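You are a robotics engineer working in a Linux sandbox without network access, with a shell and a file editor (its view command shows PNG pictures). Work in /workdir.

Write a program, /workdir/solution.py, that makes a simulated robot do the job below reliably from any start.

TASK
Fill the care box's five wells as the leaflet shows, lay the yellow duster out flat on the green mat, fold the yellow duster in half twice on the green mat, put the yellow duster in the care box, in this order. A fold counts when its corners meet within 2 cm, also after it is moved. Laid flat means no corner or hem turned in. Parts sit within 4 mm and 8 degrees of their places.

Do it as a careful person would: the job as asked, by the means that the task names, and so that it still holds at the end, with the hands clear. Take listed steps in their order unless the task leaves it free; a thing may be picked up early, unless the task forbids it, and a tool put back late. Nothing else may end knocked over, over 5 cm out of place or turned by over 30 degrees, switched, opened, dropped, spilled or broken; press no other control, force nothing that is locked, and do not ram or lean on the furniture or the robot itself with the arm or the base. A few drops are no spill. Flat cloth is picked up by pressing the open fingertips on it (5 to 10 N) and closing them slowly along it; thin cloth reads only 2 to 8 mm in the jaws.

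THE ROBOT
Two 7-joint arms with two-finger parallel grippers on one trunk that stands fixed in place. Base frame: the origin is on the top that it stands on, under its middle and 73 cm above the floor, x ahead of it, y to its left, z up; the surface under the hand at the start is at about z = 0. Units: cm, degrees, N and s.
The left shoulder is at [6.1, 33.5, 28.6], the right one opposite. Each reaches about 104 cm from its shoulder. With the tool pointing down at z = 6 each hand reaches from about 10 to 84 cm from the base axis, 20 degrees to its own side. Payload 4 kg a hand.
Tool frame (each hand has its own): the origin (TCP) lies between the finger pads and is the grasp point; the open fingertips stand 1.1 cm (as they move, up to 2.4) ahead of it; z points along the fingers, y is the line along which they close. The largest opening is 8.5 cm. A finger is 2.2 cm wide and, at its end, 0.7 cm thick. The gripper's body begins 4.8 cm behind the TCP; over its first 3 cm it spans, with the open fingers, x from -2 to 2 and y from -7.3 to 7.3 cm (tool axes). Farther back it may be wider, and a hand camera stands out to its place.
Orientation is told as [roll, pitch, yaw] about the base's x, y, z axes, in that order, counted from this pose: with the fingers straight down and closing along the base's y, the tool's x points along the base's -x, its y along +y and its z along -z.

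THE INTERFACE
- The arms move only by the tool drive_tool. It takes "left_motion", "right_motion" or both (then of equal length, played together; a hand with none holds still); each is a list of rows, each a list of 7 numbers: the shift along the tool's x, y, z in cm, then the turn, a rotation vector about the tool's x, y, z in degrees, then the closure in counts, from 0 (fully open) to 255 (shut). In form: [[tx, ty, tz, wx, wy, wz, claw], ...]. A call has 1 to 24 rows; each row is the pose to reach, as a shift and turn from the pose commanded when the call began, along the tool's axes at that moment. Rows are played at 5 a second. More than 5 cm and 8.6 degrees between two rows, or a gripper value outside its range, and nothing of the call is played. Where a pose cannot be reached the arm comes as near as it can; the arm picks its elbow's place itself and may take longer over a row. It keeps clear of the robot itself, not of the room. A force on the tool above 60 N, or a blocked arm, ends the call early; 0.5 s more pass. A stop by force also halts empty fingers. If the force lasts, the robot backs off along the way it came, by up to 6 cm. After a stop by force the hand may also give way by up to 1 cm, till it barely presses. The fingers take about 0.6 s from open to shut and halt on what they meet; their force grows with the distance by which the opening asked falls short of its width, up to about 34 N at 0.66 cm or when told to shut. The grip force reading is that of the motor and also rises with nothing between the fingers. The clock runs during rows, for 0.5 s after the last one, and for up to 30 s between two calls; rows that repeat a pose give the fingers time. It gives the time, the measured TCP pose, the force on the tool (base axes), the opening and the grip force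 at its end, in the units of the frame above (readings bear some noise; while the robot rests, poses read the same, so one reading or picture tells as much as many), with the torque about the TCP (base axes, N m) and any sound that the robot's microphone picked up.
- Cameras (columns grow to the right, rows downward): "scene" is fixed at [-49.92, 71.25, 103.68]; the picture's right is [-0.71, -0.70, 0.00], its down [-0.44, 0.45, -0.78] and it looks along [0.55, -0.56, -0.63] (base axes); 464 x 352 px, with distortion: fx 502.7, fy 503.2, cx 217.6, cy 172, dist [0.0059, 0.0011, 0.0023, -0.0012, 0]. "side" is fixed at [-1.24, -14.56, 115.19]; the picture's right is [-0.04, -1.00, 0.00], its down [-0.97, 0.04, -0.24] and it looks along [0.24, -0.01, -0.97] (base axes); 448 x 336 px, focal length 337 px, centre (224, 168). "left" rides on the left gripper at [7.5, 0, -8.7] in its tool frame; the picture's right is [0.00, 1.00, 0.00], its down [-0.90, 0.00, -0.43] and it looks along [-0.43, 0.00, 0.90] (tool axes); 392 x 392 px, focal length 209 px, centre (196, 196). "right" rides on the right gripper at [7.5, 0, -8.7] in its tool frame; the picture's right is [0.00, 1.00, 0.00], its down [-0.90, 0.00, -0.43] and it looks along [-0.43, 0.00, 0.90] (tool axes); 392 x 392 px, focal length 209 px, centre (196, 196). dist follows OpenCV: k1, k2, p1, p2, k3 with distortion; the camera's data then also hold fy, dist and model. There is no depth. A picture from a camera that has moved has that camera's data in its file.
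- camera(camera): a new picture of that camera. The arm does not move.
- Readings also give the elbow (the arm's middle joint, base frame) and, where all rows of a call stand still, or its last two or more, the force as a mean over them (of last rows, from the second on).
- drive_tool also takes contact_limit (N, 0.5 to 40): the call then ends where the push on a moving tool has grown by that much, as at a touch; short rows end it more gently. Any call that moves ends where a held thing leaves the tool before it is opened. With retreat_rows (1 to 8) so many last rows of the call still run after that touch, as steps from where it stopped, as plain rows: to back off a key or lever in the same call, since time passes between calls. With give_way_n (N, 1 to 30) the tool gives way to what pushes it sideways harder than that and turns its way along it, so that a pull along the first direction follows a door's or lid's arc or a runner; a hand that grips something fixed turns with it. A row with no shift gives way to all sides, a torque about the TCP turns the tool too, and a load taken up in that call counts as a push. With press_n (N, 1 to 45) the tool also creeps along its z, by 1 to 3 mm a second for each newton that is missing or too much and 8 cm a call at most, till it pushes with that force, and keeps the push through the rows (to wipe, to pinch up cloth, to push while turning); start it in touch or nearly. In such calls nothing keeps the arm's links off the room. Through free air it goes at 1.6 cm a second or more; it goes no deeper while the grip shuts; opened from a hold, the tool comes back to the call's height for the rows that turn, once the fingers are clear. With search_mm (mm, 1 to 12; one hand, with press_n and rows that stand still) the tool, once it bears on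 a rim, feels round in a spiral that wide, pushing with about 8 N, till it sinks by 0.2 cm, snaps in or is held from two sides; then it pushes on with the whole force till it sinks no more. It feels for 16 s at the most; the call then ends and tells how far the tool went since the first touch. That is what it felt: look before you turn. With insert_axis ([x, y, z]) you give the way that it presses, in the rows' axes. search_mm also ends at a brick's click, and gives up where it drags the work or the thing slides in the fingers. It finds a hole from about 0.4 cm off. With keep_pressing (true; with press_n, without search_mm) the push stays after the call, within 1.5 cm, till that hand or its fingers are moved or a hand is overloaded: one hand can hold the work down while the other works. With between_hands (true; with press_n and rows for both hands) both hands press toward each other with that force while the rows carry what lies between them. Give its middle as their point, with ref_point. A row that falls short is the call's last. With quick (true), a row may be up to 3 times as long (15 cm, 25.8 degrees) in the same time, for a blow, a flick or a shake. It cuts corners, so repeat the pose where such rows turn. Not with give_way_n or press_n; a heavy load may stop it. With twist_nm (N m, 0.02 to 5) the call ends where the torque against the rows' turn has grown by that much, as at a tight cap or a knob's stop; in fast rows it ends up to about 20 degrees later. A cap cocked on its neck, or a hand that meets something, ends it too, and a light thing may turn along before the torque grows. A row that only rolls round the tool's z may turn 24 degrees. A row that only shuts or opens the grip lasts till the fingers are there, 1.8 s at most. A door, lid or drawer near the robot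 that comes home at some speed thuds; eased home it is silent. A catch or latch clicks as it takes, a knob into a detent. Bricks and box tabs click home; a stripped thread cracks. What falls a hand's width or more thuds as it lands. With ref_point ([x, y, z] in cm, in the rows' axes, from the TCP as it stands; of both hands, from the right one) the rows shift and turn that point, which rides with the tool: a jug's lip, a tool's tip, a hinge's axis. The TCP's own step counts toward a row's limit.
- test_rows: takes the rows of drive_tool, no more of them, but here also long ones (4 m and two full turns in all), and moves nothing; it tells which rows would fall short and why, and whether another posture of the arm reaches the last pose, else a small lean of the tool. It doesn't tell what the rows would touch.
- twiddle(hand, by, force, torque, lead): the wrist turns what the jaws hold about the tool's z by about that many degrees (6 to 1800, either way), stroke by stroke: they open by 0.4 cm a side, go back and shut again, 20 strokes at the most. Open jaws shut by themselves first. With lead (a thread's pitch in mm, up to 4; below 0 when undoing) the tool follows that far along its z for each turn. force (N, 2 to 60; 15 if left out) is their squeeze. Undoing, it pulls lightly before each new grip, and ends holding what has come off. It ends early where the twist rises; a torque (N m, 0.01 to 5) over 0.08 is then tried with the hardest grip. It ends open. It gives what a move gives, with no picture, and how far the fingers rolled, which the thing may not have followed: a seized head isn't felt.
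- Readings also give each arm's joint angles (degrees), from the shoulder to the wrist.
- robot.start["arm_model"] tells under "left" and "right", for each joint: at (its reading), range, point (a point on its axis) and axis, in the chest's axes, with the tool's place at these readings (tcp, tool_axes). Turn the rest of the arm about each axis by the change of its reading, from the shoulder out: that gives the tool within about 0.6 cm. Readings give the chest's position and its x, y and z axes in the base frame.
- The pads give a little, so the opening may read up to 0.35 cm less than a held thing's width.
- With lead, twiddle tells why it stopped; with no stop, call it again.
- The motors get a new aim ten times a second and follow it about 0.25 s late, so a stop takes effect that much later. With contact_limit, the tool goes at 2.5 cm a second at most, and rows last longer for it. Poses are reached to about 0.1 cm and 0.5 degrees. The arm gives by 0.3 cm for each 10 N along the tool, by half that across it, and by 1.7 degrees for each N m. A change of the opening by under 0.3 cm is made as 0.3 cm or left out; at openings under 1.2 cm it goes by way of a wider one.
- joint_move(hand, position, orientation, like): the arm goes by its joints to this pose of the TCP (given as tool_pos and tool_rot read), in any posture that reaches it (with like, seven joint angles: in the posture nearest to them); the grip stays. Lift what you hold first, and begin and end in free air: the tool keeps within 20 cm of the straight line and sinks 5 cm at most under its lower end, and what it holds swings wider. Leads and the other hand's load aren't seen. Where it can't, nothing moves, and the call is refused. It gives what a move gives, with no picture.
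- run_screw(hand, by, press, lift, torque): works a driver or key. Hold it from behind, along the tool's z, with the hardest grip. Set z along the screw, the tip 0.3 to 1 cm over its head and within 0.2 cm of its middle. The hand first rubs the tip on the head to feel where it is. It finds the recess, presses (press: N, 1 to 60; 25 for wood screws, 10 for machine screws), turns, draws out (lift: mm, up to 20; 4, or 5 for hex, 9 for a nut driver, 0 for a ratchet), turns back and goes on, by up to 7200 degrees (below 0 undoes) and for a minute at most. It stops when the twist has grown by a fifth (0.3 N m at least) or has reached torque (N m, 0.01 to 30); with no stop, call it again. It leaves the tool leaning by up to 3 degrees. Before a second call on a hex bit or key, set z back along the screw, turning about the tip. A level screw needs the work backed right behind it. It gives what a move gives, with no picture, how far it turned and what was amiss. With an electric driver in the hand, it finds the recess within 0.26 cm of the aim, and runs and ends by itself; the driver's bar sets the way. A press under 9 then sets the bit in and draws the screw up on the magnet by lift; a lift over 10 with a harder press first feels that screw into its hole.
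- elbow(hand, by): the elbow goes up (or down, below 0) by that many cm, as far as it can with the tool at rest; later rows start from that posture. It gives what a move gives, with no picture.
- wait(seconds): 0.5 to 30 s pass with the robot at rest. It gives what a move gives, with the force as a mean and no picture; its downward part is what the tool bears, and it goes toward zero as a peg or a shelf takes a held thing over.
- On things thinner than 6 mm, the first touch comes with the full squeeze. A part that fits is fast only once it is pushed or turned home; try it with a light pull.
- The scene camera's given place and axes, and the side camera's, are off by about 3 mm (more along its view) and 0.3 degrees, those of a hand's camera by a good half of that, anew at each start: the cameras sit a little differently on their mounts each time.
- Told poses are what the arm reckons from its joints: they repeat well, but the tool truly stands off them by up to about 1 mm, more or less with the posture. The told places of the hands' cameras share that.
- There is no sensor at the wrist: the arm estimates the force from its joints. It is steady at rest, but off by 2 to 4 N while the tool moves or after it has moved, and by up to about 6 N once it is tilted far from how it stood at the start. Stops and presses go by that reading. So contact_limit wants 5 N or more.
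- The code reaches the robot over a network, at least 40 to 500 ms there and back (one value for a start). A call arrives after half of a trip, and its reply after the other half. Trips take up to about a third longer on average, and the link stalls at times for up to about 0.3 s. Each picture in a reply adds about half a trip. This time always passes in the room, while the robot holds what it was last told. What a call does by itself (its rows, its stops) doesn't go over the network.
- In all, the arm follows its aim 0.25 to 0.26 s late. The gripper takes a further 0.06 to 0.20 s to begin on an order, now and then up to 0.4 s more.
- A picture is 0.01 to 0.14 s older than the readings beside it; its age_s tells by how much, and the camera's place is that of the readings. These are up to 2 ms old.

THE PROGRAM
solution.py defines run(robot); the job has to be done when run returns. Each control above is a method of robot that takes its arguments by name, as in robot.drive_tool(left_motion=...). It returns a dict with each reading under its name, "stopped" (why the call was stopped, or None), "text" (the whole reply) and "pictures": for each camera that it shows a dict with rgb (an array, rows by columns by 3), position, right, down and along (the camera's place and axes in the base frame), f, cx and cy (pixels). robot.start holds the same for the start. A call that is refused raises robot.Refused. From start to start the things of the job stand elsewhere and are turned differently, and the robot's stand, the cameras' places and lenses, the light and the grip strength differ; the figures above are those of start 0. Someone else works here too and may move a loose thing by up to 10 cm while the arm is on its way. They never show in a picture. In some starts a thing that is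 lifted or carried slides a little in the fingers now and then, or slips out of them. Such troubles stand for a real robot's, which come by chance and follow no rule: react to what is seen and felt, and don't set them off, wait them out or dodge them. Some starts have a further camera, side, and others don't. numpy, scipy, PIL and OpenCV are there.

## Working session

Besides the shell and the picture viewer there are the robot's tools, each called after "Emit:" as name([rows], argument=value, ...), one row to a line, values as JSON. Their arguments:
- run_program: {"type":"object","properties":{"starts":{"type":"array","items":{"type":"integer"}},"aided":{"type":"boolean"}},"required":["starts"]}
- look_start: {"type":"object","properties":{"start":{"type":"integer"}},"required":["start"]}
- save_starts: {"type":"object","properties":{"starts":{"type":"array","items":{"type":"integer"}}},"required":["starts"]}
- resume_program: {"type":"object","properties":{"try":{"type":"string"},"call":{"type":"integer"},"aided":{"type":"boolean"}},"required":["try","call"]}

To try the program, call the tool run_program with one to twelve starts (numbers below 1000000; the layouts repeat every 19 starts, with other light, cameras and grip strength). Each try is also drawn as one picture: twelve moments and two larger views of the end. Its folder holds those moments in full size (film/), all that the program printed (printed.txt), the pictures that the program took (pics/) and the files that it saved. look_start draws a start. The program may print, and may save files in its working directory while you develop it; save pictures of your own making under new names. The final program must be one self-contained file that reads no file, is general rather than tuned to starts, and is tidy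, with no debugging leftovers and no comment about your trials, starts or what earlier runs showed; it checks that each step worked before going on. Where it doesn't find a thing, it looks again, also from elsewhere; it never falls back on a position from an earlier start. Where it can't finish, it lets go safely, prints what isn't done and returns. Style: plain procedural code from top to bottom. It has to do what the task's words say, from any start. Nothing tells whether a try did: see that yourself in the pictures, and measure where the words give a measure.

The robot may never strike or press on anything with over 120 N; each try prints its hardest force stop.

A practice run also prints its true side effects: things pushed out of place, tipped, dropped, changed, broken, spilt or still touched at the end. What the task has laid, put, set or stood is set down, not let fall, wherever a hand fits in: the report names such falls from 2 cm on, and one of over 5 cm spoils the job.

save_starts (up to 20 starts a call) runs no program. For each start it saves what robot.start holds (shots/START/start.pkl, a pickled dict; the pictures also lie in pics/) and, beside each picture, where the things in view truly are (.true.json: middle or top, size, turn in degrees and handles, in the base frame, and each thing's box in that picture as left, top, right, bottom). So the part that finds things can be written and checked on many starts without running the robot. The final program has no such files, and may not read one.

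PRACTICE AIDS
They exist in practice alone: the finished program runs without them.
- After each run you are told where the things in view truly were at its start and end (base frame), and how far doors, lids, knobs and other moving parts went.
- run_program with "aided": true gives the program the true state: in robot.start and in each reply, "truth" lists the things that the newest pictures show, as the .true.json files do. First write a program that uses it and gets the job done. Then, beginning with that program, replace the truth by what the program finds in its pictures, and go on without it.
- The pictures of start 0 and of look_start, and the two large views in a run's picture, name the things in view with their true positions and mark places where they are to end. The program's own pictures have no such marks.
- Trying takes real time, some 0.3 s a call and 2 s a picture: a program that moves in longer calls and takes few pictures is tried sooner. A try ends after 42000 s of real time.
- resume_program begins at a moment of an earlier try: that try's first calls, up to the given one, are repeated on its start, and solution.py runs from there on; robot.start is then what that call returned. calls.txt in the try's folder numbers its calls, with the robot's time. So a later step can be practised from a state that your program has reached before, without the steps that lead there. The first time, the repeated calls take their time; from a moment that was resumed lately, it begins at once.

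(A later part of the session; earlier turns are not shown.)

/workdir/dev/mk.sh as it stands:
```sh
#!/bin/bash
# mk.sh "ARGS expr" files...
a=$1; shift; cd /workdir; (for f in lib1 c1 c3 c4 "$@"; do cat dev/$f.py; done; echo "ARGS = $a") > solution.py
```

```bash
cd /workdir; for s in 106 107 108 112 114 115; do echo "=== $s"; grep -v "GRIPS\|leg  \|wiped\|LAG\|TEST\|hang duster\|laid duster\|ridge duster\|pull \|SHORT\|op duster\|heap d" runs/066_start$s/log.txt | cut -c1-170; done
```

```text
=== 106
[ 24.4|  88|12] area 310 sides, cuts [26.8  9.4 13.5 37.6] [0.3 0.9 4.3 7.7]
[ 24.4|  88|12] ASKEW left [20.03, 61.79, 36.32] F [0.9, 2.3, -1.8] gap 8.53 gf 0.0 q [ 12 -11  72  99   4  80  59]
[ 45.4| 402|19] pinched [0.61] [0.2] gap 3.6 F 7
[ 61.9| 734|28] area 408 sides, cuts [45.9 26.1 31.4  6.3] [14.8  2.6  2.3  0. ]
[ 61.9| 734|28] ASKEW left [30.14, 33.78, 42.35] F [0.1, 0.2, 0.2] gap 8.53 gf 0.1 q [-68 -23 -35  98 -18  94  32]
[ 73.8| 764|33] LAY span 24.7 to 180 var 4.2 7 0.3
[ 84.2| 920|35] pinched [0.61, 0.65] [0.24, 0.24] gap 4.2 F 7
[ 91.2|1020|37] taut 24.7 -> 31.3
[105.2|1145|45] area 647 sides, cuts [34.2 33.7 24.7 24.9] [0.4 3.1 1.2 7. ]
[112.3|1172|49] LAY span 26.2 to 0 var 4.2 7 0.3
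[118.5|1265|51] pinched [0.85, 0.24] [0.82, 0.24] gap 4.2 F 7
[123.6|1346|53] taut 26.2 -> 27.2
[138.4|1475|61] area 895 sides, cuts [31.3 30.2 31.2 27.8] [2.2 0.2 2.  0.2]
[145.9|1502|64] LAY span 25.0 to 180 var 4.2 7 -0.1
[155.9|1651|66] pinched [0.2, 0.65] [0.2, 0.27] gap 4.2 F 7
[163.9|1763|70] taut 25.0 -> 26.9
[178.2|1886|78] area 944 sides, cuts [32.  30.6 30.7 29.9] [0.7 0.2 0.7 0.9]
[188.4|1959|84] TIP left [51.38 39.17 -0.  ] cut 0.45
[188.4|1960|85] TIP right [47.59  6.8   0.  ] cut 0.47
[199.4|2025|91] TIP left [17.24 43.28 -0.  ] cut 0.37
[199.4|2027|92] TIP right [13.78 11.47 -0.  ] cut 0.49
[206.5|2046|97] smooth duster [[17.4, 43.3, 0.3], [48.8, 39.8, 0.3], [45.3, 8.1, 0.3], [13.8, 11.8, 0.3]] 0.8 1.0
[206.5|2046|97] area 999 sides, cuts [31.7 31.6 31.6 31.5] [0.3 0.2 0.4 0.3]
[206.5|2046|97] RESULT flat
[222.4|2229|102] pinched [0.68, 0.68] [0.24, 0.24] gap 4.6 F 10
[236.8|2362|110] fold1 duster [[34.9, 40.6, 0.6], [35.1, 40.5, 0.5], [36.6, 8.8, 0.3], [37.8, 9.2, 0.5]] 2.3 0.5
[236.8|2362|110] area 496 sides, cuts [31.8 16.3 31.9 15. ] [0.4 0.3 0.4 0.7]
[236.8|2362|110] RESULT fold1 [0.2, 1.3, 31.4, 31.5, 31.7, 31.8]
[243.5|2382|113] LAY span 28.1 to 180 var 4.2 7 0.3
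[248.5|2426|115] pinched [0.85, 0.24] [0.51, 0.24] gap 4.2 F 7
[267.7|2530|124] area 490 sides, cuts [30.  13.9 31.9 19.9] [0.1 0.9 1.3 5.3]
[267.7|2530|124] FAILED time
=== 107
[ 25.7| 114|12] area 284 sides, cuts [ 8.8 24.2 15.1 32. ] [1.1 3.5 3.4 3.1]
[ 38.2| 325|17] pinched [0.2] [0.2] gap 3.6 F 7
[ 56.2| 686|26] area 399 sides, cuts [29.7 21.6 26.1 17. ] [0.4 3.8 1.2 3.4]
[ 63.7| 706|29] LAY span 19.3 to 180 var 4.2 7 0.3
[ 74.1| 875|31] pinched [0.47, 0.2] [0.25, 0.2] gap 4.2 F 7
[ 79.8| 957|33] taut 19.3 -> 21.7
[ 95.1|1095|41] area 406 sides, cuts [30.2 17.  30.  12.2] [4.  1.6 2.  1.7]
[102.3|1122|44] LAY span 21.8 to 0 var 2.8 5 0
[113.5|1336|46] pinched [0.28, 0.4] [0.28, 0.4] gap 2.8 F 5
[119.4|1457|48] taut 21.8 -> 26.0
[134.3|1611|56] area 611 sides, cuts [30.7 32.4 19.1 25.2] [0.9 3.8 0.2 3.2]
[141.7|1635|59] LAY span 25.0 to 180 var 4.2 7 0.3
[151.9|1783|61] pinched [0.35, 0.35] [0.25, 0.25] gap 4.2 F 7
[159.6|1896|64] taut 25.0 -> 27.8
[175.6|2024|72] area 876 sides, cuts [30.9 28.1 31.5 28.4] [3.1 0.2 0.4 0.4]
[182.6|2048|75] LAY span 23.5 to 0 var 4.2 7 -0.1
[201.2|2307|77] pinched [0.25, 0.33] [0.25, 0.28] gap 4.2 F 7
[206.9|2362|79] taut 23.5 -> 24.6
[222.4|2437|87] area 956 sides, cuts [31.7 30.4 31.3 30.3] [0.6 0.5 0.3 0.3]
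[234.1|2481|93] TIP left [57.47 44.27  0.  ] cut 0.12
[246.0|2529|100] TIP left [25.65 42.27  0.  ] cut 0.35
[246.0|2531|101] TIP right [28.27 11.2   0.  ] cut 0.39
[253.8|2550|106] smooth duster [[57.1, 44.7, 1.1], [59.5, 13.8, 0.7], [28.2, 11.2, 0.6], [25.6, 42.4, 0.3]] 1.1 0.99
[253.8|2550|106] area 992 sides, cuts [31.6 31.3 32.  31. ] [0.3 0.5 0.2 0.1]
[253.8|2550|106] SLIDE
[269.9|2612|116] smooth duster [[54.7, 49.1, 1.1], [57.0, 18.2, 0.6], [25.7, 15.9, 0.4], [23.3, 47.1, 0.3]] 1.1 0.99
[269.9|2612|116] area 985 sides, cuts [31.6 31.3 31.6 31. ] [0.3 0.5 0.3 0.2]
[269.9|2612|116] RESULT flat
[282.4|2683|121] pinched [0.25, 0.25] [0.25, 0.25] gap 4.6 F 10
[298.0|2790|129] fold1 duster [[37.1, 46.9, 0.3], [36.7, 15.4, 0.3], [36.5, 15.0, 0.5], [36.3, 46.6, 0.7]] 1.6 0.51
[298.0|2790|129] area 509 sides, cuts [32.4 15.9 31.8 15.8] [0.2 0.2 0.2 0.1]
[298.0|2790|129] RESULT fold1 [0.5, 0.9, 31.2, 31.5, 31.6, 31.9]
[320.4|2968|137] pinched [0.53] [0.53] gap 4.4 F 6
[322.4|2997|139] arch duster [[40.0, 44.0, 0.3], [39.8, 19.7, 0.3], [39.8, 19.6, 0.6], [39.7, 43.6, 0.9]] 7.9 0.39
[331.7|3146|142] GAPS [0.53, 0.4] ahead 0.8
[338.6|3271|145] GAPS [0.53, 0.4]
[350.5|3330|152] fold2 duster [[33.4, 35.9, 0.5], [34.0, 35.8, 0.4], [33.1, 34.3, 0.5], [33.4, 35.2, 1.0]] 2.2 0.26
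[350.5|3330|152] area 253 sides, cuts [16.1 16.4 16.3 15. ] [0.7 0.7 0.3 0.1]
[350.5|3330|152] RESULT fold2 [0.6, 0.9, 1.0, 1.1, 1.6, 1.8]
[350.5|3330|152] FAILED time
=== 108
[ 28.8| 114|12] area 292 sides, cuts [ 7.9 23.7 17.5 31.2] [0.4 4.  4.3 3. ]
[ 28.8| 114|12] ASKEW left [19.96, 51.03, 36.34] F [-0.7, 0.3, -1.6] gap 8.53 gf 0.1 q [ 23 -33  43 110  19  87  17]
[ 51.4| 431|19] pinched [0.23] [0.23] gap 3.6 F 7
[ 67.5| 743|28] area 396 sides, cuts [32.7 19.4 33.1 13.7] [1.1 6.8 2.1 2.2]
[ 67.5| 743|28] ASKEW left [30.06, 23.23, 42.27] F [0.6, -1.0, -2.0] gap 8.53 gf 0.1 q [ -79   22 -132   96   23   94  -52]
[ 82.1| 777|33] LAY span 23.2 to 180 var 4.2 7 0.3
[ 88.1| 860|35] pinched [0.21, 0.21] [0.21, 0.21] gap 4.2 F 7
[ 94.8| 949|37] taut 23.2 -> 28.9
[109.2|1065|45] area 653 sides, cuts [29.6 32.3 23.7 25.5] [0.4 3.2 0.7 3.1]
[114.6|1082|48] LAY span 24.7 to 180 var 4.2 7 0.3
[125.0|1241|50] pinched [0.57, 0.67] [0.23, 0.23] gap 4.2 F 7
[131.6|1352|52] taut 24.7 -> 26.2
[145.9|1482|60] area 940 sides, cuts [31.3 30.9 30.4 30.3] [0.8 0.7 0.4 0.4]
[156.3|1558|66] TIP left [50.88 29.55 -0.  ] cut 0.41
[156.3|1560|67] TIP right [49.69 -2.71  0.  ] cut 0.78
[164.8|1628|72] TIP right [49.31 -1.95  0.  ] cut 0.63
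[175.7|1687|78] TIP left [18.2  31.01 -0.  ] cut 0.47
[175.7|1689|79] TIP right [16.79 -0.66 -0.  ] cut 0.58
[184.2|1745|84] TIP right [16.61 -0.6  -0.  ] cut 0.97
[190.8|1763|89] smooth duster [[47.6, -1.2, 0.4], [16.9, -0.2, 0.3], [18.2, 30.7, 0.3], [49.3, 29.4, 0.3]] 1.1 0.99
[190.8|1763|89] area 962 sides, cuts [30.9 30.6 31.6 31.2] [0.4 0.7 0.7 0.6]
[190.8|1763|89] RESULT flat
[201.4|1847|94] pinched [0.23, 0.23] [0.23, 0.23] gap 4.6 F 10
[216.9|1978|102] fold1 duster [[35.6, -0.8, 0.3], [34.9, -0.6, 0.4], [34.9, 30.3, 1.1], [35.2, 30.5, 1.0]] 1.6 0.52
[216.9|1978|102] area 494 sides, cuts [31.7 15.6 31.5 15.7] [0.1 0.3 0.9 0.1]
[216.9|1978|102] RESULT fold1 [0.4, 0.7, 30.9, 31.1, 31.1, 31.3]
[232.8|2123|110] pinched [0.32] [0.32] gap 4.4 F 6
[234.6|2170|112] arch duster [[37.8, 3.0, 0.5], [37.5, 3.3, 0.5], [38.5, 26.5, 1.1], [38.7, 26.7, 1.0]] 8.1 0.39
[239.1|2271|115] GAPS [0.32, 0.44] ahead -0.2
[247.3|2420|118] GAPS [0.32, 0.44]
[268.9|2485|133] fold2 duster [[29.9, 22.2, 0.4], [30.1, 20.9, 0.5], [29.6, 18.5, 1.5], [29.7, 18.8, 1.6]] 2.8 0.27
[268.9|2485|133] area 264 sides, cuts [16.8 15.1 17.9 15.8] [0.7 1.2 0.3 0.3]
[268.9|2485|133] RESULT fold2 [0.3, 1.3, 2.4, 2.6, 3.6, 3.9]
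[279.0|2562|158] area 258 sides, cuts [16.6 14.6 17.7 15.9] [0.6 1.1 0.4 0.5]
[279.0|2562|158] FAILED time
=== 112
[ 27.4|  97|12] area 297 sides, cuts [28.7  8.  14.  40.4] [ 0.7  1.4  3.6 10.3]
[ 27.4|  97|12] ASKEW left [25.07, 51.62, 36.31] F [-0.9, -0.7, 3.4] gap 8.51 gf 0.0 q [ 22 -23  49 107  13  81  24]
[ 54.1| 571|19] pinched [0.24] [0.24] gap 3.6 F 7
[ 70.4| 782|28] area 388 sides, cuts [13.8 26.7 44.9 16.8] [0.5 8.7 2.8 3.6]
[ 70.4| 782|28] ASKEW left [35.33, 23.55, 42.37] F [1.0, -0.2, -0.1] gap 8.48 gf 0.2 q [-47 -11 -52  91  -8  88  -6]
[ 85.9| 827|34] LAY span 19.3 to 0 var 4.2 7 0.3
[ 99.4|1009|36] pinched [0.48, 0.48] [0.45, 0.24] gap 4.2 F 7
[107.6|1135|40] taut 19.3 -> 21.2
[123.2|1286|48] area 647 sides, cuts [23.4 30.4 24.  25.4] [0.8 2.2 3.3 0.1]
[131.2|1313|51] LAY span 20.9 to 180 var 4.2 7 0.3
[136.7|1415|53] pinched [0.29, 0.29] [0.29, 0.29] gap 4.2 F 7
[142.5|1523|55] taut 20.9 -> 22.5
[158.1|1667|63] area 778 sides, cuts [30.4 30.4 29.6 23.8] [1.4 4.8 1.6 2.1]
[165.0|1689|66] LAY span 23.4 to 0 var 4.2 7 -0.1
[175.5|1859|68] pinched [0.48, 0.51] [0.24, 0.48] gap 4.2 F 7
[182.1|1971|71] taut 23.4 -> 26.2
[197.6|2112|79] area 833 sides, cuts [32.5 31.7 30.4 23.4] [1.5 3.3 1.7 1.6]
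[204.3|2135|82] LAY span 25.9 to 180 var 4.2 7 -0.1
[210.1|2231|84] pinched [0.24, 0.24] [0.24, 0.24] gap 4.2 F 7
[217.0|2341|87] taut 25.9 -> 27.5
[233.0|2436|95] area 931 sides, cuts [31.2 30.5 31.2 30.3] [0.6 1.  4.1 0.7]
[240.1|2453|98] LAY span 25.5 to 180 var 4.2 7 -0.1
[251.2|2535|100] pinched [0.24, 0.19] [0.24, 0.19] gap 4.2 F 7
[258.3|2600|102] taut 25.5 -> 27.3
[273.1|2682|110] area 943 sides, cuts [31.  30.8 31.1 30.9] [0.7 1.2 0.9 2.9]
[284.8|2741|116] TIP left [54.57 33.29 -0.  ] cut 0.13
[284.8|2743|117] TIP right [54.51  1.48  0.  ] cut 0.87
[294.7|2793|122] TIP right [56.77  5.97 -0.  ] cut 0.17
[305.9|2863|128] TIP left [22.45 29.47 -0.  ] cut 0.13
[305.9|2865|129] TIP right [23.4  -1.66  0.  ] cut 0.69
[314.9|2918|134] TIP right [23.97 -0.61 -0.  ] cut 0.49
[322.1|2936|139] smooth duster [[24.2, -0.5, 0.3], [22.2, 29.5, 0.3], [53.1, 31.9, 0.3], [51.3, 3.8, 0.9]] 1.3 0.97
[322.1|2936|139] area 953 sides, cuts [31.3 30.5 31.2 31.2] [0.3 1.  1.1 2.9]
[322.1|2936|139] UNROLL 3
[342.9|3051|150] smooth duster [[25.6, -1.1, 0.3], [22.0, 29.5, 0.3], [53.5, 31.8, 0.3], [54.8, 1.2, 0.3]] 1.2 0.98
[342.9|3051|150] area 959 sides, cuts [30.9 31.3 31.7 30.3] [0.2 0.9 1.  0.9]
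[342.9|3051|150] RESULT flat
[359.6|3226|155] pinched [0.24, 0.61] [0.24, 0.24] gap 4.6 F 10
[375.9|3361|163] fold1 duster [[37.2, 0.6, 0.6], [36.5, 31.3, 0.9], [37.0, 31.7, 0.7], [39.2, 1.7, 1.4]] 1.8 0.51
[375.9|3361|163] area 501 sides, cuts [32.  15.9 31.8 15.7] [0.1 0.6 1.1 0.1]
[375.9|3361|163] RESULT fold1 [0.7, 2.4, 29.7, 30.1, 30.7, 31.1]
[375.9|3361|163] FAILED time
=== 114
[ 27.3| 121|12] area 292 sides, cuts [ 8.8 23.1 16.9 32.2] [0.5 3.9 3.5 3.5]
[ 38.5| 305|17] pinched [0.0] [0.0] gap 3.6 F 7
[ 47.9| 523|21] pinched [0.23] [0.23] gap 3.9 F 9
[ 63.2| 730|30] area 382 sides, cuts [33.4 13.3 33.8 12.8] [1.6 5.2 4.  0.8]
[ 68.8| 746|33] LAY span 17.8 to 180 var 4.2 7 0.3
[ 79.1| 932|35] pinched [0.52, 0.56] [0.23, 0.36] gap 4.2 F 7
[ 85.5|1053|37] taut 17.8 -> 22.8
[ 99.0|1196|45] area 639 sides, cuts [25.1 31.4 27.3 20. ] [0.2 1.5 0.5 1. ]
[104.6|1217|48] LAY span 25.7 to 180 var 4.2 7 0.3
[119.1|1440|50] pinched [0.23, 0.32] [0.23, 0.29] gap 4.2 F 7
[126.8|1567|53] taut 25.7 -> 28.6
[140.6|1669|61] area 955 sides, cuts [31.3 31.1 31.2 30.4] [1.5 0.9 0.6 0.3]
[140.6|1669|61] ASKEW right [23.96, -27.03, 26.1] F [1.0, 1.0, 0.6] gap 8.51 gf 0.0 q [-47 -21 -42 126 -16  71  12]
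[155.2|1752|69] TIP left [55.34 24.07 -0.  ] cut 1.49
[155.2|1753|70] TIP right [54.68 -8.01 -0.  ] cut 0.47
[163.5|1813|75] TIP left [55.18 24.36 -0.  ] cut 1.66
[174.1|1885|81] TIP left [23.27 24.95 -0.  ] cut 0.33
[174.1|1887|82] TIP right [21.56 -6.29 -0.  ] cut 0.33
[180.8|1905|87] smooth duster [[53.0, -7.6, 0.3], [21.3, -6.1, 0.3], [22.9, 25.5, 0.4], [52.2, 22.5, 0.3]] 1.1 1.0
[180.8|1905|87] area 980 sides, cuts [31.5 30.9 31.2 31.7] [1.6 0.1 0.4 0.3]
[180.8|1905|87] UNROLL 0
[202.9|2053|98] smooth duster [[53.2, -6.4, 0.3], [21.5, -6.1, 0.3], [22.6, 25.6, 0.5], [53.5, 24.4, 0.3]] 1.3 0.99
[202.9|2053|98] area 975 sides, cuts [30.6 31.3 31.4 31.6] [0.8 0.2 0.6 0.2]
[202.9|2053|98] RESULT flat
[217.6|2228|103] pinched [0.49, 0.23] [0.23, 0.23] gap 4.6 F 10
[231.6|2346|111] fold1 duster [[36.9, -10.4, 0.3], [36.6, -10.5, 0.5], [36.6, 21.2, 1.2], [37.3, 21.3, 0.9]] 1.6 0.52
[231.6|2346|111] area 505 sides, cuts [31.4 15.9 32.  16. ] [0.1 0.3 0.7 0.1]
[231.6|2346|111] RESULT fold1 [0.4, 0.8, 31.6, 31.7, 31.7, 31.8]
[248.0|2421|119] pinched [0.2] [0.2] gap 4.4 F 6
[256.2|2492|123] pinched [0.32] [0.32] gap 4.7 F 8
[257.9|2510|125] arch duster [[41.9, -7.7, 0.3], [42.3, -7.6, 0.5], [43.8, 18.3, 1.3], [44.0, 18.4, 1.3]] 8.8 0.38
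[275.7|2713|128] GAPS [0.32, 0.49] ahead 2.6
[281.6|2822|131] GAPS [0.32, 0.49]
[294.4|2875|138] fold2 duster [[35.1, 11.5, 0.3], [37.1, 9.6, 0.4], [37.0, 11.0, 0.7], [41.4, 14.6, 1.5]] 3.3 0.28
[294.4|2875|138] area 273 sides, cuts [15.9 19.  17.4 15.5] [2.2 2.3 0.8 0.2]
[294.4|2875|138] ASKEW right [36.2, 4.64, 20.24] F [2.6, -0.5, 0.6] gap 8.51 gf 0.0 q [  98   71  111   95  111 -100 -176]
[305.4|2904|140] RESULT fold2 [1.4, 2.0, 2.8, 5.7, 6.7, 7.1]
[305.4|2904|140] FAILED time
=== 115
[ 26.7| 129|12] area 313 sides, cuts [ 8.3 25.9 17.5 29.7] [1.  4.4 4.3 2.4]
[ 26.7| 129|12] ASKEW left [25.61, 46.49, 36.3] F [2.6, 1.5, -1.0] gap 8.51 gf 0.0 q [ 27 -26  40 110  14  82  10]
[ 42.5| 320|19] pinched [0.32] [0.2] gap 3.6 F 7
[ 57.8| 643|28] area 451 sides, cuts [34.  17.5 34.4 14.4] [5.1 2.  3.4 3.3]
[ 63.8| 670|31] LAY span 24.7 to 0 var 4.2 7 0.3
[ 74.1| 799|33] pinched [0.43, 0.65] [0.23, 0.23] gap 4.2 F 7
[ 81.2| 900|35] taut 24.7 -> 33.0
[ 94.6|1012|43] area 653 sides, cuts [33.3 32.  31.7 15.3] [2.8 0.2 4.1 0.5]
[100.6|1031|46] LAY span 25.1 to 180 var 4.2 7 0.3
[111.4|1199|48] pinched [0.88, 0.43] [0.23, 0.23] gap 4.2 F 7
[116.5|1286|50] taut 25.1 -> 26.8
[130.6|1426|58] area 946 sides, cuts [31.2 30.8 30.7 30.8] [0.2 0.3 0.4 2.5]
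[141.1|1501|64] TIP left [56.23 27.29  0.  ] cut 0.22
[141.1|1503|65] TIP right [52.63 -4.99 -0.  ] cut 1.24
[150.2|1571|70] TIP right [54.88 -1.55  0.  ] cut 0.34
[160.6|1629|76] TIP left [21.44 31.94 -0.  ] cut 0.54
[160.6|1631|77] TIP right [21.19  1.03  0.  ] cut 0.04
[168.9|1695|82] TIP left [21.48 31.77 -0.  ] cut 0.77
[175.3|1713|87] smooth duster [[20.7, 0.8, 0.3], [21.4, 31.2, 0.8], [52.7, 31.1, 0.3], [49.2, 2.8, 0.3]] 1.2 0.98
[175.3|1713|87] area 952 sides, cuts [31.2 31.  31.2 30.5] [0.1 0.8 0.5 2.6]
[175.3|1713|87] UNROLL 3
[194.9|1836|98] smooth duster [[22.7, 0.3, 0.3], [21.3, 31.1, 0.8], [52.8, 31.1, 0.3], [52.4, 0.7, 0.3]] 1.7 0.96
[194.9|1836|98] area 932 sides, cuts [31.1 31.1 31.1 29.1] [0.1 0.6 0.2 1.4]
[194.9|1836|98] UNROLL 3
[215.1|1973|109] smooth duster [[22.8, 0.2, 0.3], [21.3, 31.0, 0.8], [52.7, 31.2, 0.3], [52.8, 0.5, 0.3]] 1.3 0.97
[215.1|1973|109] area 936 sides, cuts [31.  31.2 31.1 29.3] [0.  0.6 0.3 1. ]
[225.0|2044|115] TIP left [54.48 31.98 -0.  ] cut 0.39
[235.7|2116|121] TIP right [20.93 -0.98 -0.  ] cut 0.38
[242.5|2137|126] smooth duster [[20.7, -0.9, 0.3], [20.5, 30.8, 0.8], [52.1, 31.1, 0.3], [52.3, -0.6, 0.3]] 0.9 0.99
[242.5|2137|126] area 976 sides, cuts [31.3 31.1 31.3 31.2] [0.2 0.2 0.1 0.4]
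[242.5|2137|126] RESULT flat
[258.5|2292|131] pinched [0.49, 0.23] [0.23, 0.23] gap 4.6 F 10
[273.9|2381|139] fold1 duster [[36.4, -5.6, 0.8], [36.4, 26.0, 1.0], [36.6, 26.2, 0.3], [36.8, -5.6, 0.7]] 1.4 0.5
[273.9|2381|139] area 499 sides, cuts [31.7 15.6 31.5 15.9] [0.1 0.1 0.  0.2]
[273.9|2381|139] RESULT fold1 [0.4, 0.8, 31.6, 31.6, 31.8, 31.8]
[293.2|2500|147] pinched [0.52] [0.52] gap 4.4 F 6
[295.0|2516|149] arch duster [[40.3, -1.9, 0.9], [39.7, 23.1, 1.1], [39.6, 23.4, 0.4], [40.5, -2.0, 0.9]] 7.8 0.4
[309.0|2650|152] GAPS [0.52, 0.52] ahead 0.6
[315.8|2756|155] GAPS [0.49, 0.52]
[331.2|2828|162] fold2 duster [[34.1, 15.2, 0.4], [33.8, 15.5, 1.5], [33.5, 16.1, 0.8], [34.5, 16.2, 0.4]] 1.9 0.27
[331.2|2828|162] area 258 sides, cuts [16.  16.2 16.4 15.6] [0.8 0.2 0.4 0.1]
[331.2|2828|162] RESULT fold2 [1.0, 1.1, 1.1, 1.2, 1.2, 1.5]
[338.8|2903|167] pinched [0.56] [0.52] gap 3.1 F 8
[338.8|2903|167] taken duster [[34.0, 15.4, 0.3], [33.7, 15.7, 1.5], [33.4, 16.3, 0.8], [34.3, 16.4, 0.4]] 4.3 0.24
[342.4|2950|169] carried duster [[36.5, -16.0, 1.0], [36.7, -15.4, 2.1], [36.3, -15.1, 1.4], [36.9, -15.1, 1.0]] 3.9 0.24
[346.5|2978|174] stow duster [[36.4, -16.0, 1.0], [36.7, -15.4, 2.1], [36.3, -15.1, 1.4], [36.9, -15.1, 1.0]] 2.4 0.26
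[346.5|2978|174] area 261 sides, cuts [16.2 16.  16.4 16. ] [0.4 0.2 0.4 0.2]
[346.5|2978|174] RESULT stow [0.7, 0.9, 1.0, 1.0, 1.2, 1.3]
[346.5|2978|174] DONE
```

```bash
cd /workdir; ls s; cat mk.sh; wc -l s/*.py; cat s/debug.py; cat s/main.py
```

```text
cloth.py
debug.py
fold.py
main.py
models.py
motion.py
parts.py
places.py
vision.py
x1.py
x10.py
x11.py
x12.py
x13.py
x14.py
x15.py
x2.py
x3.py
x4.py
x5.py
x6.py
x7.py
x8.py
x9.py
xe.py
xo.py
#!/bin/bash
cd /workdir; (cat s/motion.py s/debug.py; for f in "$@"; do cat s/$f.py; done) > solution.py
python3 dev/lint.py solution.py
   627 s/cloth.py
    41 s/debug.py
   157 s/fold.py
    28 s/main.py
   177 s/models.py
   311 s/motion.py
   499 s/parts.py
   109 s/places.py
    90 s/vision.py
    88 s/x1.py
    54 s/x10.py
   120 s/x11.py
   119 s/x12.py
    29 s/x13.py
   184 s/x14.py
    10 s/x15.py
     7 s/x2.py
     9 s/x3.py
    71 s/x4.py
    56 s/x5.py
    41 s/x6.py
    12 s/x7.py
    30 s/x8.py
    19 s/x9.py
     6 s/xe.py
    21 s/xo.py
  2915 total
import pickle, time
np.set_printoptions(precision=2, suppress=True, linewidth=200)
LIMIT = 2500; T0 = time.time(); S.update(calls=0, n=0, truth={})
def log(*a):
    with open('log.txt', 'a') as f:
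        print('[%5.1f|%4.0f|%d]' % (S['last']['clock'], time.time() - T0, S['calls']), *a, file=f)
def said(r):
    return [l for l in r['text'].split('\n') if not l.startswith(('left_', 'right_', 'chest', 'clock', 'truth'))]
def keep(r, cam, tag):
    S['calls'] += 1; S['n'] += 1
    for t in r.get('truth') or []: S['truth'][t['name'] + (' top' if 'top' in t else '')] = t
    pickle.dump({'pic': r['pictures'][cam], 'truth': r.get('truth'), 'read': {k: v for k, v in S['last'].items() if k not in ('pictures', 'truth', 'text')}}, open('p%02d_%s.pkl' % (S['n'], tag or cam), 'wb'))
def show(h, tag=''):
    r = S['last']
    log(tag, h, r[h + '_tool_pos'], 'F', r[h + '_wrist_force'], 'gap', r[h + '_finger_gap'], 'gf', r[h + '_grip_force'], 'q', np.round(r[h + '_joint angles']).astype(int))
def shows(hands, tag=''):
    for h in hands: show(h, tag)
def true(name):
    for t in S['last'].get('truth') or []: S['truth'][t['name'] + (' top' if 'top' in t else '')] = t
    return S['truth'].get(name)
def du(tag=''):
    t = true('yellow duster')
    if t: log(tag, 'duster', t['own_corners'], t['top_z'], t['lies_open'])
NAMES = {'jar': 'beeswax jar', 'bottle': 'oak oil bottle', 'green pot': 'green touch-up pot', 'blue pot': 'blue touch-up pot', 'cork': 'cork block'}
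def told(name):
    t = true(NAMES[name])
    log('found', name, S['parts'][name], t and (t['centre'], t['yaw'], t['tilt']), np.round(S['fit'][:2], 2))


def pairs(tag):
    t = true('yellow duster')
    if t:
        C = np.array(t['own_corners']); log('RESULT', tag, sorted(round(float(np.linalg.norm(C[i] - C[j])), 1) for i in range(4) for j in range(i)))


def zs(tag):
    t = true('yellow duster')
    if t:
        C = np.array(t['own_corners']); c = C.mean(axis=0)
        o = [int(np.argmax((C - c)[:, :2] @ v)) for v in ([1, 1], [-1, 1], [-1, -1], [1, -1])]
        log('%-8s' % tag, ' '.join('%s%d %s' % (n, k, C[k]) for n, k in zip('FL NL NR FR'.split(), o)), t['top_z'], [reading(h, 'finger_gap') for h in HANDS])


# ---------------------------------------------------------------- the job

STEPS = ('fill the wells', 'lay the duster out flat', 'fold it twice', 'put it in the box')


def let_go_safely():
    """Lowers whatever a hand still holds till it rests, opens the hand and lifts it clear."""
    for hand in HANDS:
        p, R = S['aim'][hand] = measured(hand)
        gap = reading(hand, 'finger_gap')
        if S['claw'][hand] == SHUT and gap > THIN:
            move({hand: [(at(p, TIP + 1), R)]}, step=0.5, contact_limit=6)
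            let_go(hand, min(gap + 2, 8.5))
        move({hand: [raised(S['aim'][hand], 20)]})


def run(robot):
    begin(robot)
    try:
        fill_wells()
        put_duster_away()
        log('DONE')  #D
    except (Failed, robot.Refused) as trouble:
        log('FAILED', trouble)  #D
        print(f"Not done: {', '.join(STEPS[S['done']:])} ({trouble}).")
        let_go_safely()
```

```bash
cd /workdir; cat s/fold.py
```

```text
# ---------------------------------------------------------------- folding and stowing the duster

def crease_way(end, toward, length):
    """Places through which a hanging crease goes, so that the hems below it brush the mat before they come down."""
    return [at(end - s * way(toward), z) for s, z in ((28, length + 2.3), (27, length + 0.5), (10, length - 4.1), (3, 2.6), (0, end[2]))]


def lay_crease(plan, trail):
    """Lifts the pinched duster, so that its halves hang together, and lays it down with that crease leading."""
    du('ridge')  #D
    swing(plan['grips'], plan['lift'], step=3.2, hold=1)
    du('hang')  #D
    lay(plan['grips'], plan['lay'], plan.get('slant', 0))
    du('laid')  #D
    S.update(held=[measured(hand)[0] for hand in HANDS], trail=trail)


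def fold_once(outline):
    """Folds the flat duster across. The middle of each side is measured from the hem that was not pinched."""
    far_left, near_left, near_right, far_right = corners(outline)
    sense = -np.sign(way(S['trail'])[0])
    left, right = ((far + near) / 2 + unit(far - near) * (sense * max(0, SIDE - dist(far, near)) / 2 - 0.25)
                   for far, near in ((far_left, near_left), (far_right, near_right)))
    inward, closing = 2 * unit(right - left), heading(left - right) - 90
    spots = {'left': (on_cloth(left + inward), closing, 5), 'right': (on_cloth(right - inward), closing, 5)}
    reach = max(11, NEAREST + 34 - S['mat'][0][0])
    plan = first_reached((plan for x, y in ((reach, -3), (reach - 0.7, -1.5), (reach, 1)) for margin in (6, 9)
                          for plan in lay_plans(spots, crease_way(on_mat(x, y, 1.1), 0, 14.3), wrap(-closing), 0.2, margin)), 4.6)
    if plan and take_cloth(plan['poses'], (left + right) / 2, 4.6, 10):
        lay_crease(plan, 180)
        release(HANDS, 5)
    return look_at_duster(on_mat(reach - 6.4, -2), 38, tag='fold1')


def crease_plan(left, right, yaw, more):
    """The plan by which two hands that face each other fold the strip."""
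    middle, places = at(left + right, 0) / 2, crease_way(on_mat(4.6, -8, 2.4), -90, 12.7)
    return dict(cost=0, slant=42, grips={'left': (at(left - middle, 0), yaw), 'right': (at(right - middle, 0), yaw + 180)},
                lift=[(place, spin, more) for place, spin, _ in lift_keys(middle, places[0], -yaw)],
                lay=[(place, -yaw, more) for place in places[1:]])


def hem_ahead(back):
    """How far ahead of the right fingertips the arch's hem lies, where it rests on the mat beside them."""
    pic, (p, R) = picture('right', 'arch'), measured('right')
    steps, asides = np.arange(-6, 6, 0.05), np.array([-7, -6, -5, -4, 4, 5, 6, 7])
    places = at(p + TIP * R[:, 2], 0.3) + steps[:, None, None] * back + asides[:, None] * np.cross(UP, back)
    cloth = sample(yellow(pic['rgb'].astype(np.float32)) * pic['open'], project(pic, places)) > 0.5
    return np.where(cloth.any(axis=0), steps[cloth.argmax(axis=0)], 6).reshape(2, 4).min(axis=1).min()


def take_arch(back):
    """Shuts the right hand on both layers of the arch. Returns how far it had to advance for that.

    Where it finds one layer alone, or the crown props the jaws, it raises the arch and takes it anew.
    """
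    (p, R), ahead = S['aim']['right'], 0
    for attempt in range(3):
        if attempt:
            stay(['right'], [claw(6.5)] * 3)
            stay(['left'], [SHUT] * 3, [0.7, 1.5, 1.5])
        ahead = float(np.clip(ahead + hem_ahead(back) + 1.9 + 0.4 * attempt, -1, 3.8 + 0.5 * attempt))
        move({'right': [(p + ahead * back, R)]}, step=1.5, hold=1)
        stay(['right'], [claw(4), claw(2.5), claw(1.3), SHUT, SHUT])
        log('GAPS', [reading(h, 'finger_gap') for h in HANDS], 'ahead %.1f' % ahead); picture('right', 'ridge_r')  #D
        if TWO_LAYERS < reading('right', 'finger_gap') < 0.75:
            break
    return ahead


def fold_again(outline):
    """Folds the strip in half.

    The left hand pinches the crease and draws it up and back. That raises both layers of the open side in an arch
    between the open fingers of the right hand, which takes it by its faces.
    """
    far_left, near_left, near_right, far_right = corners(outline)
    far, near = (far_left + far_right) / 2, (near_left + near_right) / 2
    yaw = heading(far - near)
    back, aside, axes = way(yaw), way(yaw + 90), downward(yaw + 180, -20)
    left, right = at(far - 1.25 * back + 0.65 * aside, 0.5), at(near + 1.8 * back + 0.4 * aside, 1.2)
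    poses = {'left': at_tips(left, downward(yaw, -9)), 'right': at_tips(right, axes)}
    plan = dict(crease_plan(left, right, yaw, 0), poses=poses)
    if reach_down(plan, 4.4) or repose('right', (poses['right'][0] + [-4, -20, 20], axes)) and reach_down(plan, 4.4):
        move({'right': [(*poses['right'], claw(6.5))]}, hold=1)
        picture('left', 'down_l')  #D
        if take_cloth({'left': poses['left']}, far, 4.4, 6, TWO_LAYERS):
            picture('left', 'ridge_l')  #D
            p, R = measured('left')
            left, right = p + TIP * R[:, 2], right + 2.7 * back
            move({'left': [at_tips(at(left + draw * back, 6), downward(yaw, -17)) for draw in (0, 2.2)],
                  'right': [at_tips(right + draw * back, axes) for draw in (-2, 0)]}, step=1.5, hold=1)
            du('arch')  #D
            ahead = take_arch(back)
            if holds_cloth(HANDS):
                lay_crease(crease_plan(left + 2.2 * back, right + ahead * back, yaw, 0.2 + 0.7 * ahead), 90)
                log('GAPS', [reading(h, 'finger_gap') for h in HANDS]); picture('right', 'laid_r')  #D
                release(HANDS, 4)
                return look_at_duster(on_mat(3, -4, 0.7), 30, 'right', tag='fold2')
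        release(HANDS, 4)
    return look_at_duster(on_mat(4, -2), 42, tag='fold2')


def is_folded(outline, depth, width, allowance):
    """Whether an outline is that of layers that lie on each other."""
    sides, cuts = measures(outline)
    return np.abs(sides - [width, depth, width, depth] - 0.5).max() < 0.9 + allowance and cuts.max() < 1.05 + allowance


def trail(outline, places, tag):
    """Takes the packet by the middle of its second crease and trails it through places, which also squares its layers."""
    _, _, near_right, far_right = corners(outline)
    yaw = heading(far_right - near_right)
    place = on_cloth((far_right + near_right) / 2 + 0.85 * way(yaw + 90), 3)
    plan = dict(cost=0, poses={'right': leaning('right', place, yaw, 7 * way(yaw - 90))}, grips={'right': (ORIGIN, yaw)},
                lift=[(at(place, 6), 0, 0)], lay=[(p, S['box'][1] - yaw, 0) for p in places])
    if reach_down(plan, 3.1):
        pinch(['right'], 3.1, 8, {'right': way(yaw + 90)})
        du('taken'); picture('right', 'ridge_s')  #D
        if reading('right', 'finger_gap') > 0.34:
            swing(plan['grips'], plan['lift'] + plan['lay'], step=2.5)
            du('carried'); picture('right', 'carried')  #D
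        release(['right'], 5)
    return look_at_duster(at(places[-1] + 6 * way(90), floor_under(places[-1][None])[0] + 0.55), 32, 'right', tag=tag)


def lies_in_box(outline):
    local = (outline - in_box([3.1, 0, 0])) @ turn(UP, S['box'][1])
    return (np.abs(local[:, :2]) < [10.3, 11.9]).all()


def put_duster_away():
    """Spreads, folds and stows the duster. Where a step goes wrong it begins again with the spreading."""
    shape = look_at_duster(on_mat(-8, 33), 46, tag='heap')
    S.update(held=[], trail=90)
    for allowance in (0, 0.1, 0.2, 0.3, 0.4, 0.5):
        S['done'] = 1
        outline = spread(shape)
        log('RESULT flat')  #D
        S['done'] = 2
        shape = fold_once(outline)
        pairs('fold1')  #D
        if not is_folded(shape['outline'], SIDE / 2, SIDE, allowance):
            continue
        shape = fold_again(shape['outline'])
        pairs('fold2')  #D
        for _ in range(3):
            if is_folded(shape['outline'], SIDE / 2, SIDE / 2, allowance + 0.2) and lies_on_mat(shape['outline']):
                S['done'] = 3
                shape = trail(shape['outline'], [in_box([3.1, y, z]) for y, z in ((10, 8), (0, 7), (-4, 4), (-6, 2.4))], 'stow')
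                pairs('stow')  #D
                if is_folded(shape['outline'], SIDE / 2, SIDE / 2, allowance + 0.35) and lies_in_box(shape['outline']):
                    return
        S['held'] = list(corners(shape['outline'])[[0, 2, 3]])
    raise Failed('the duster does not stay folded')
```

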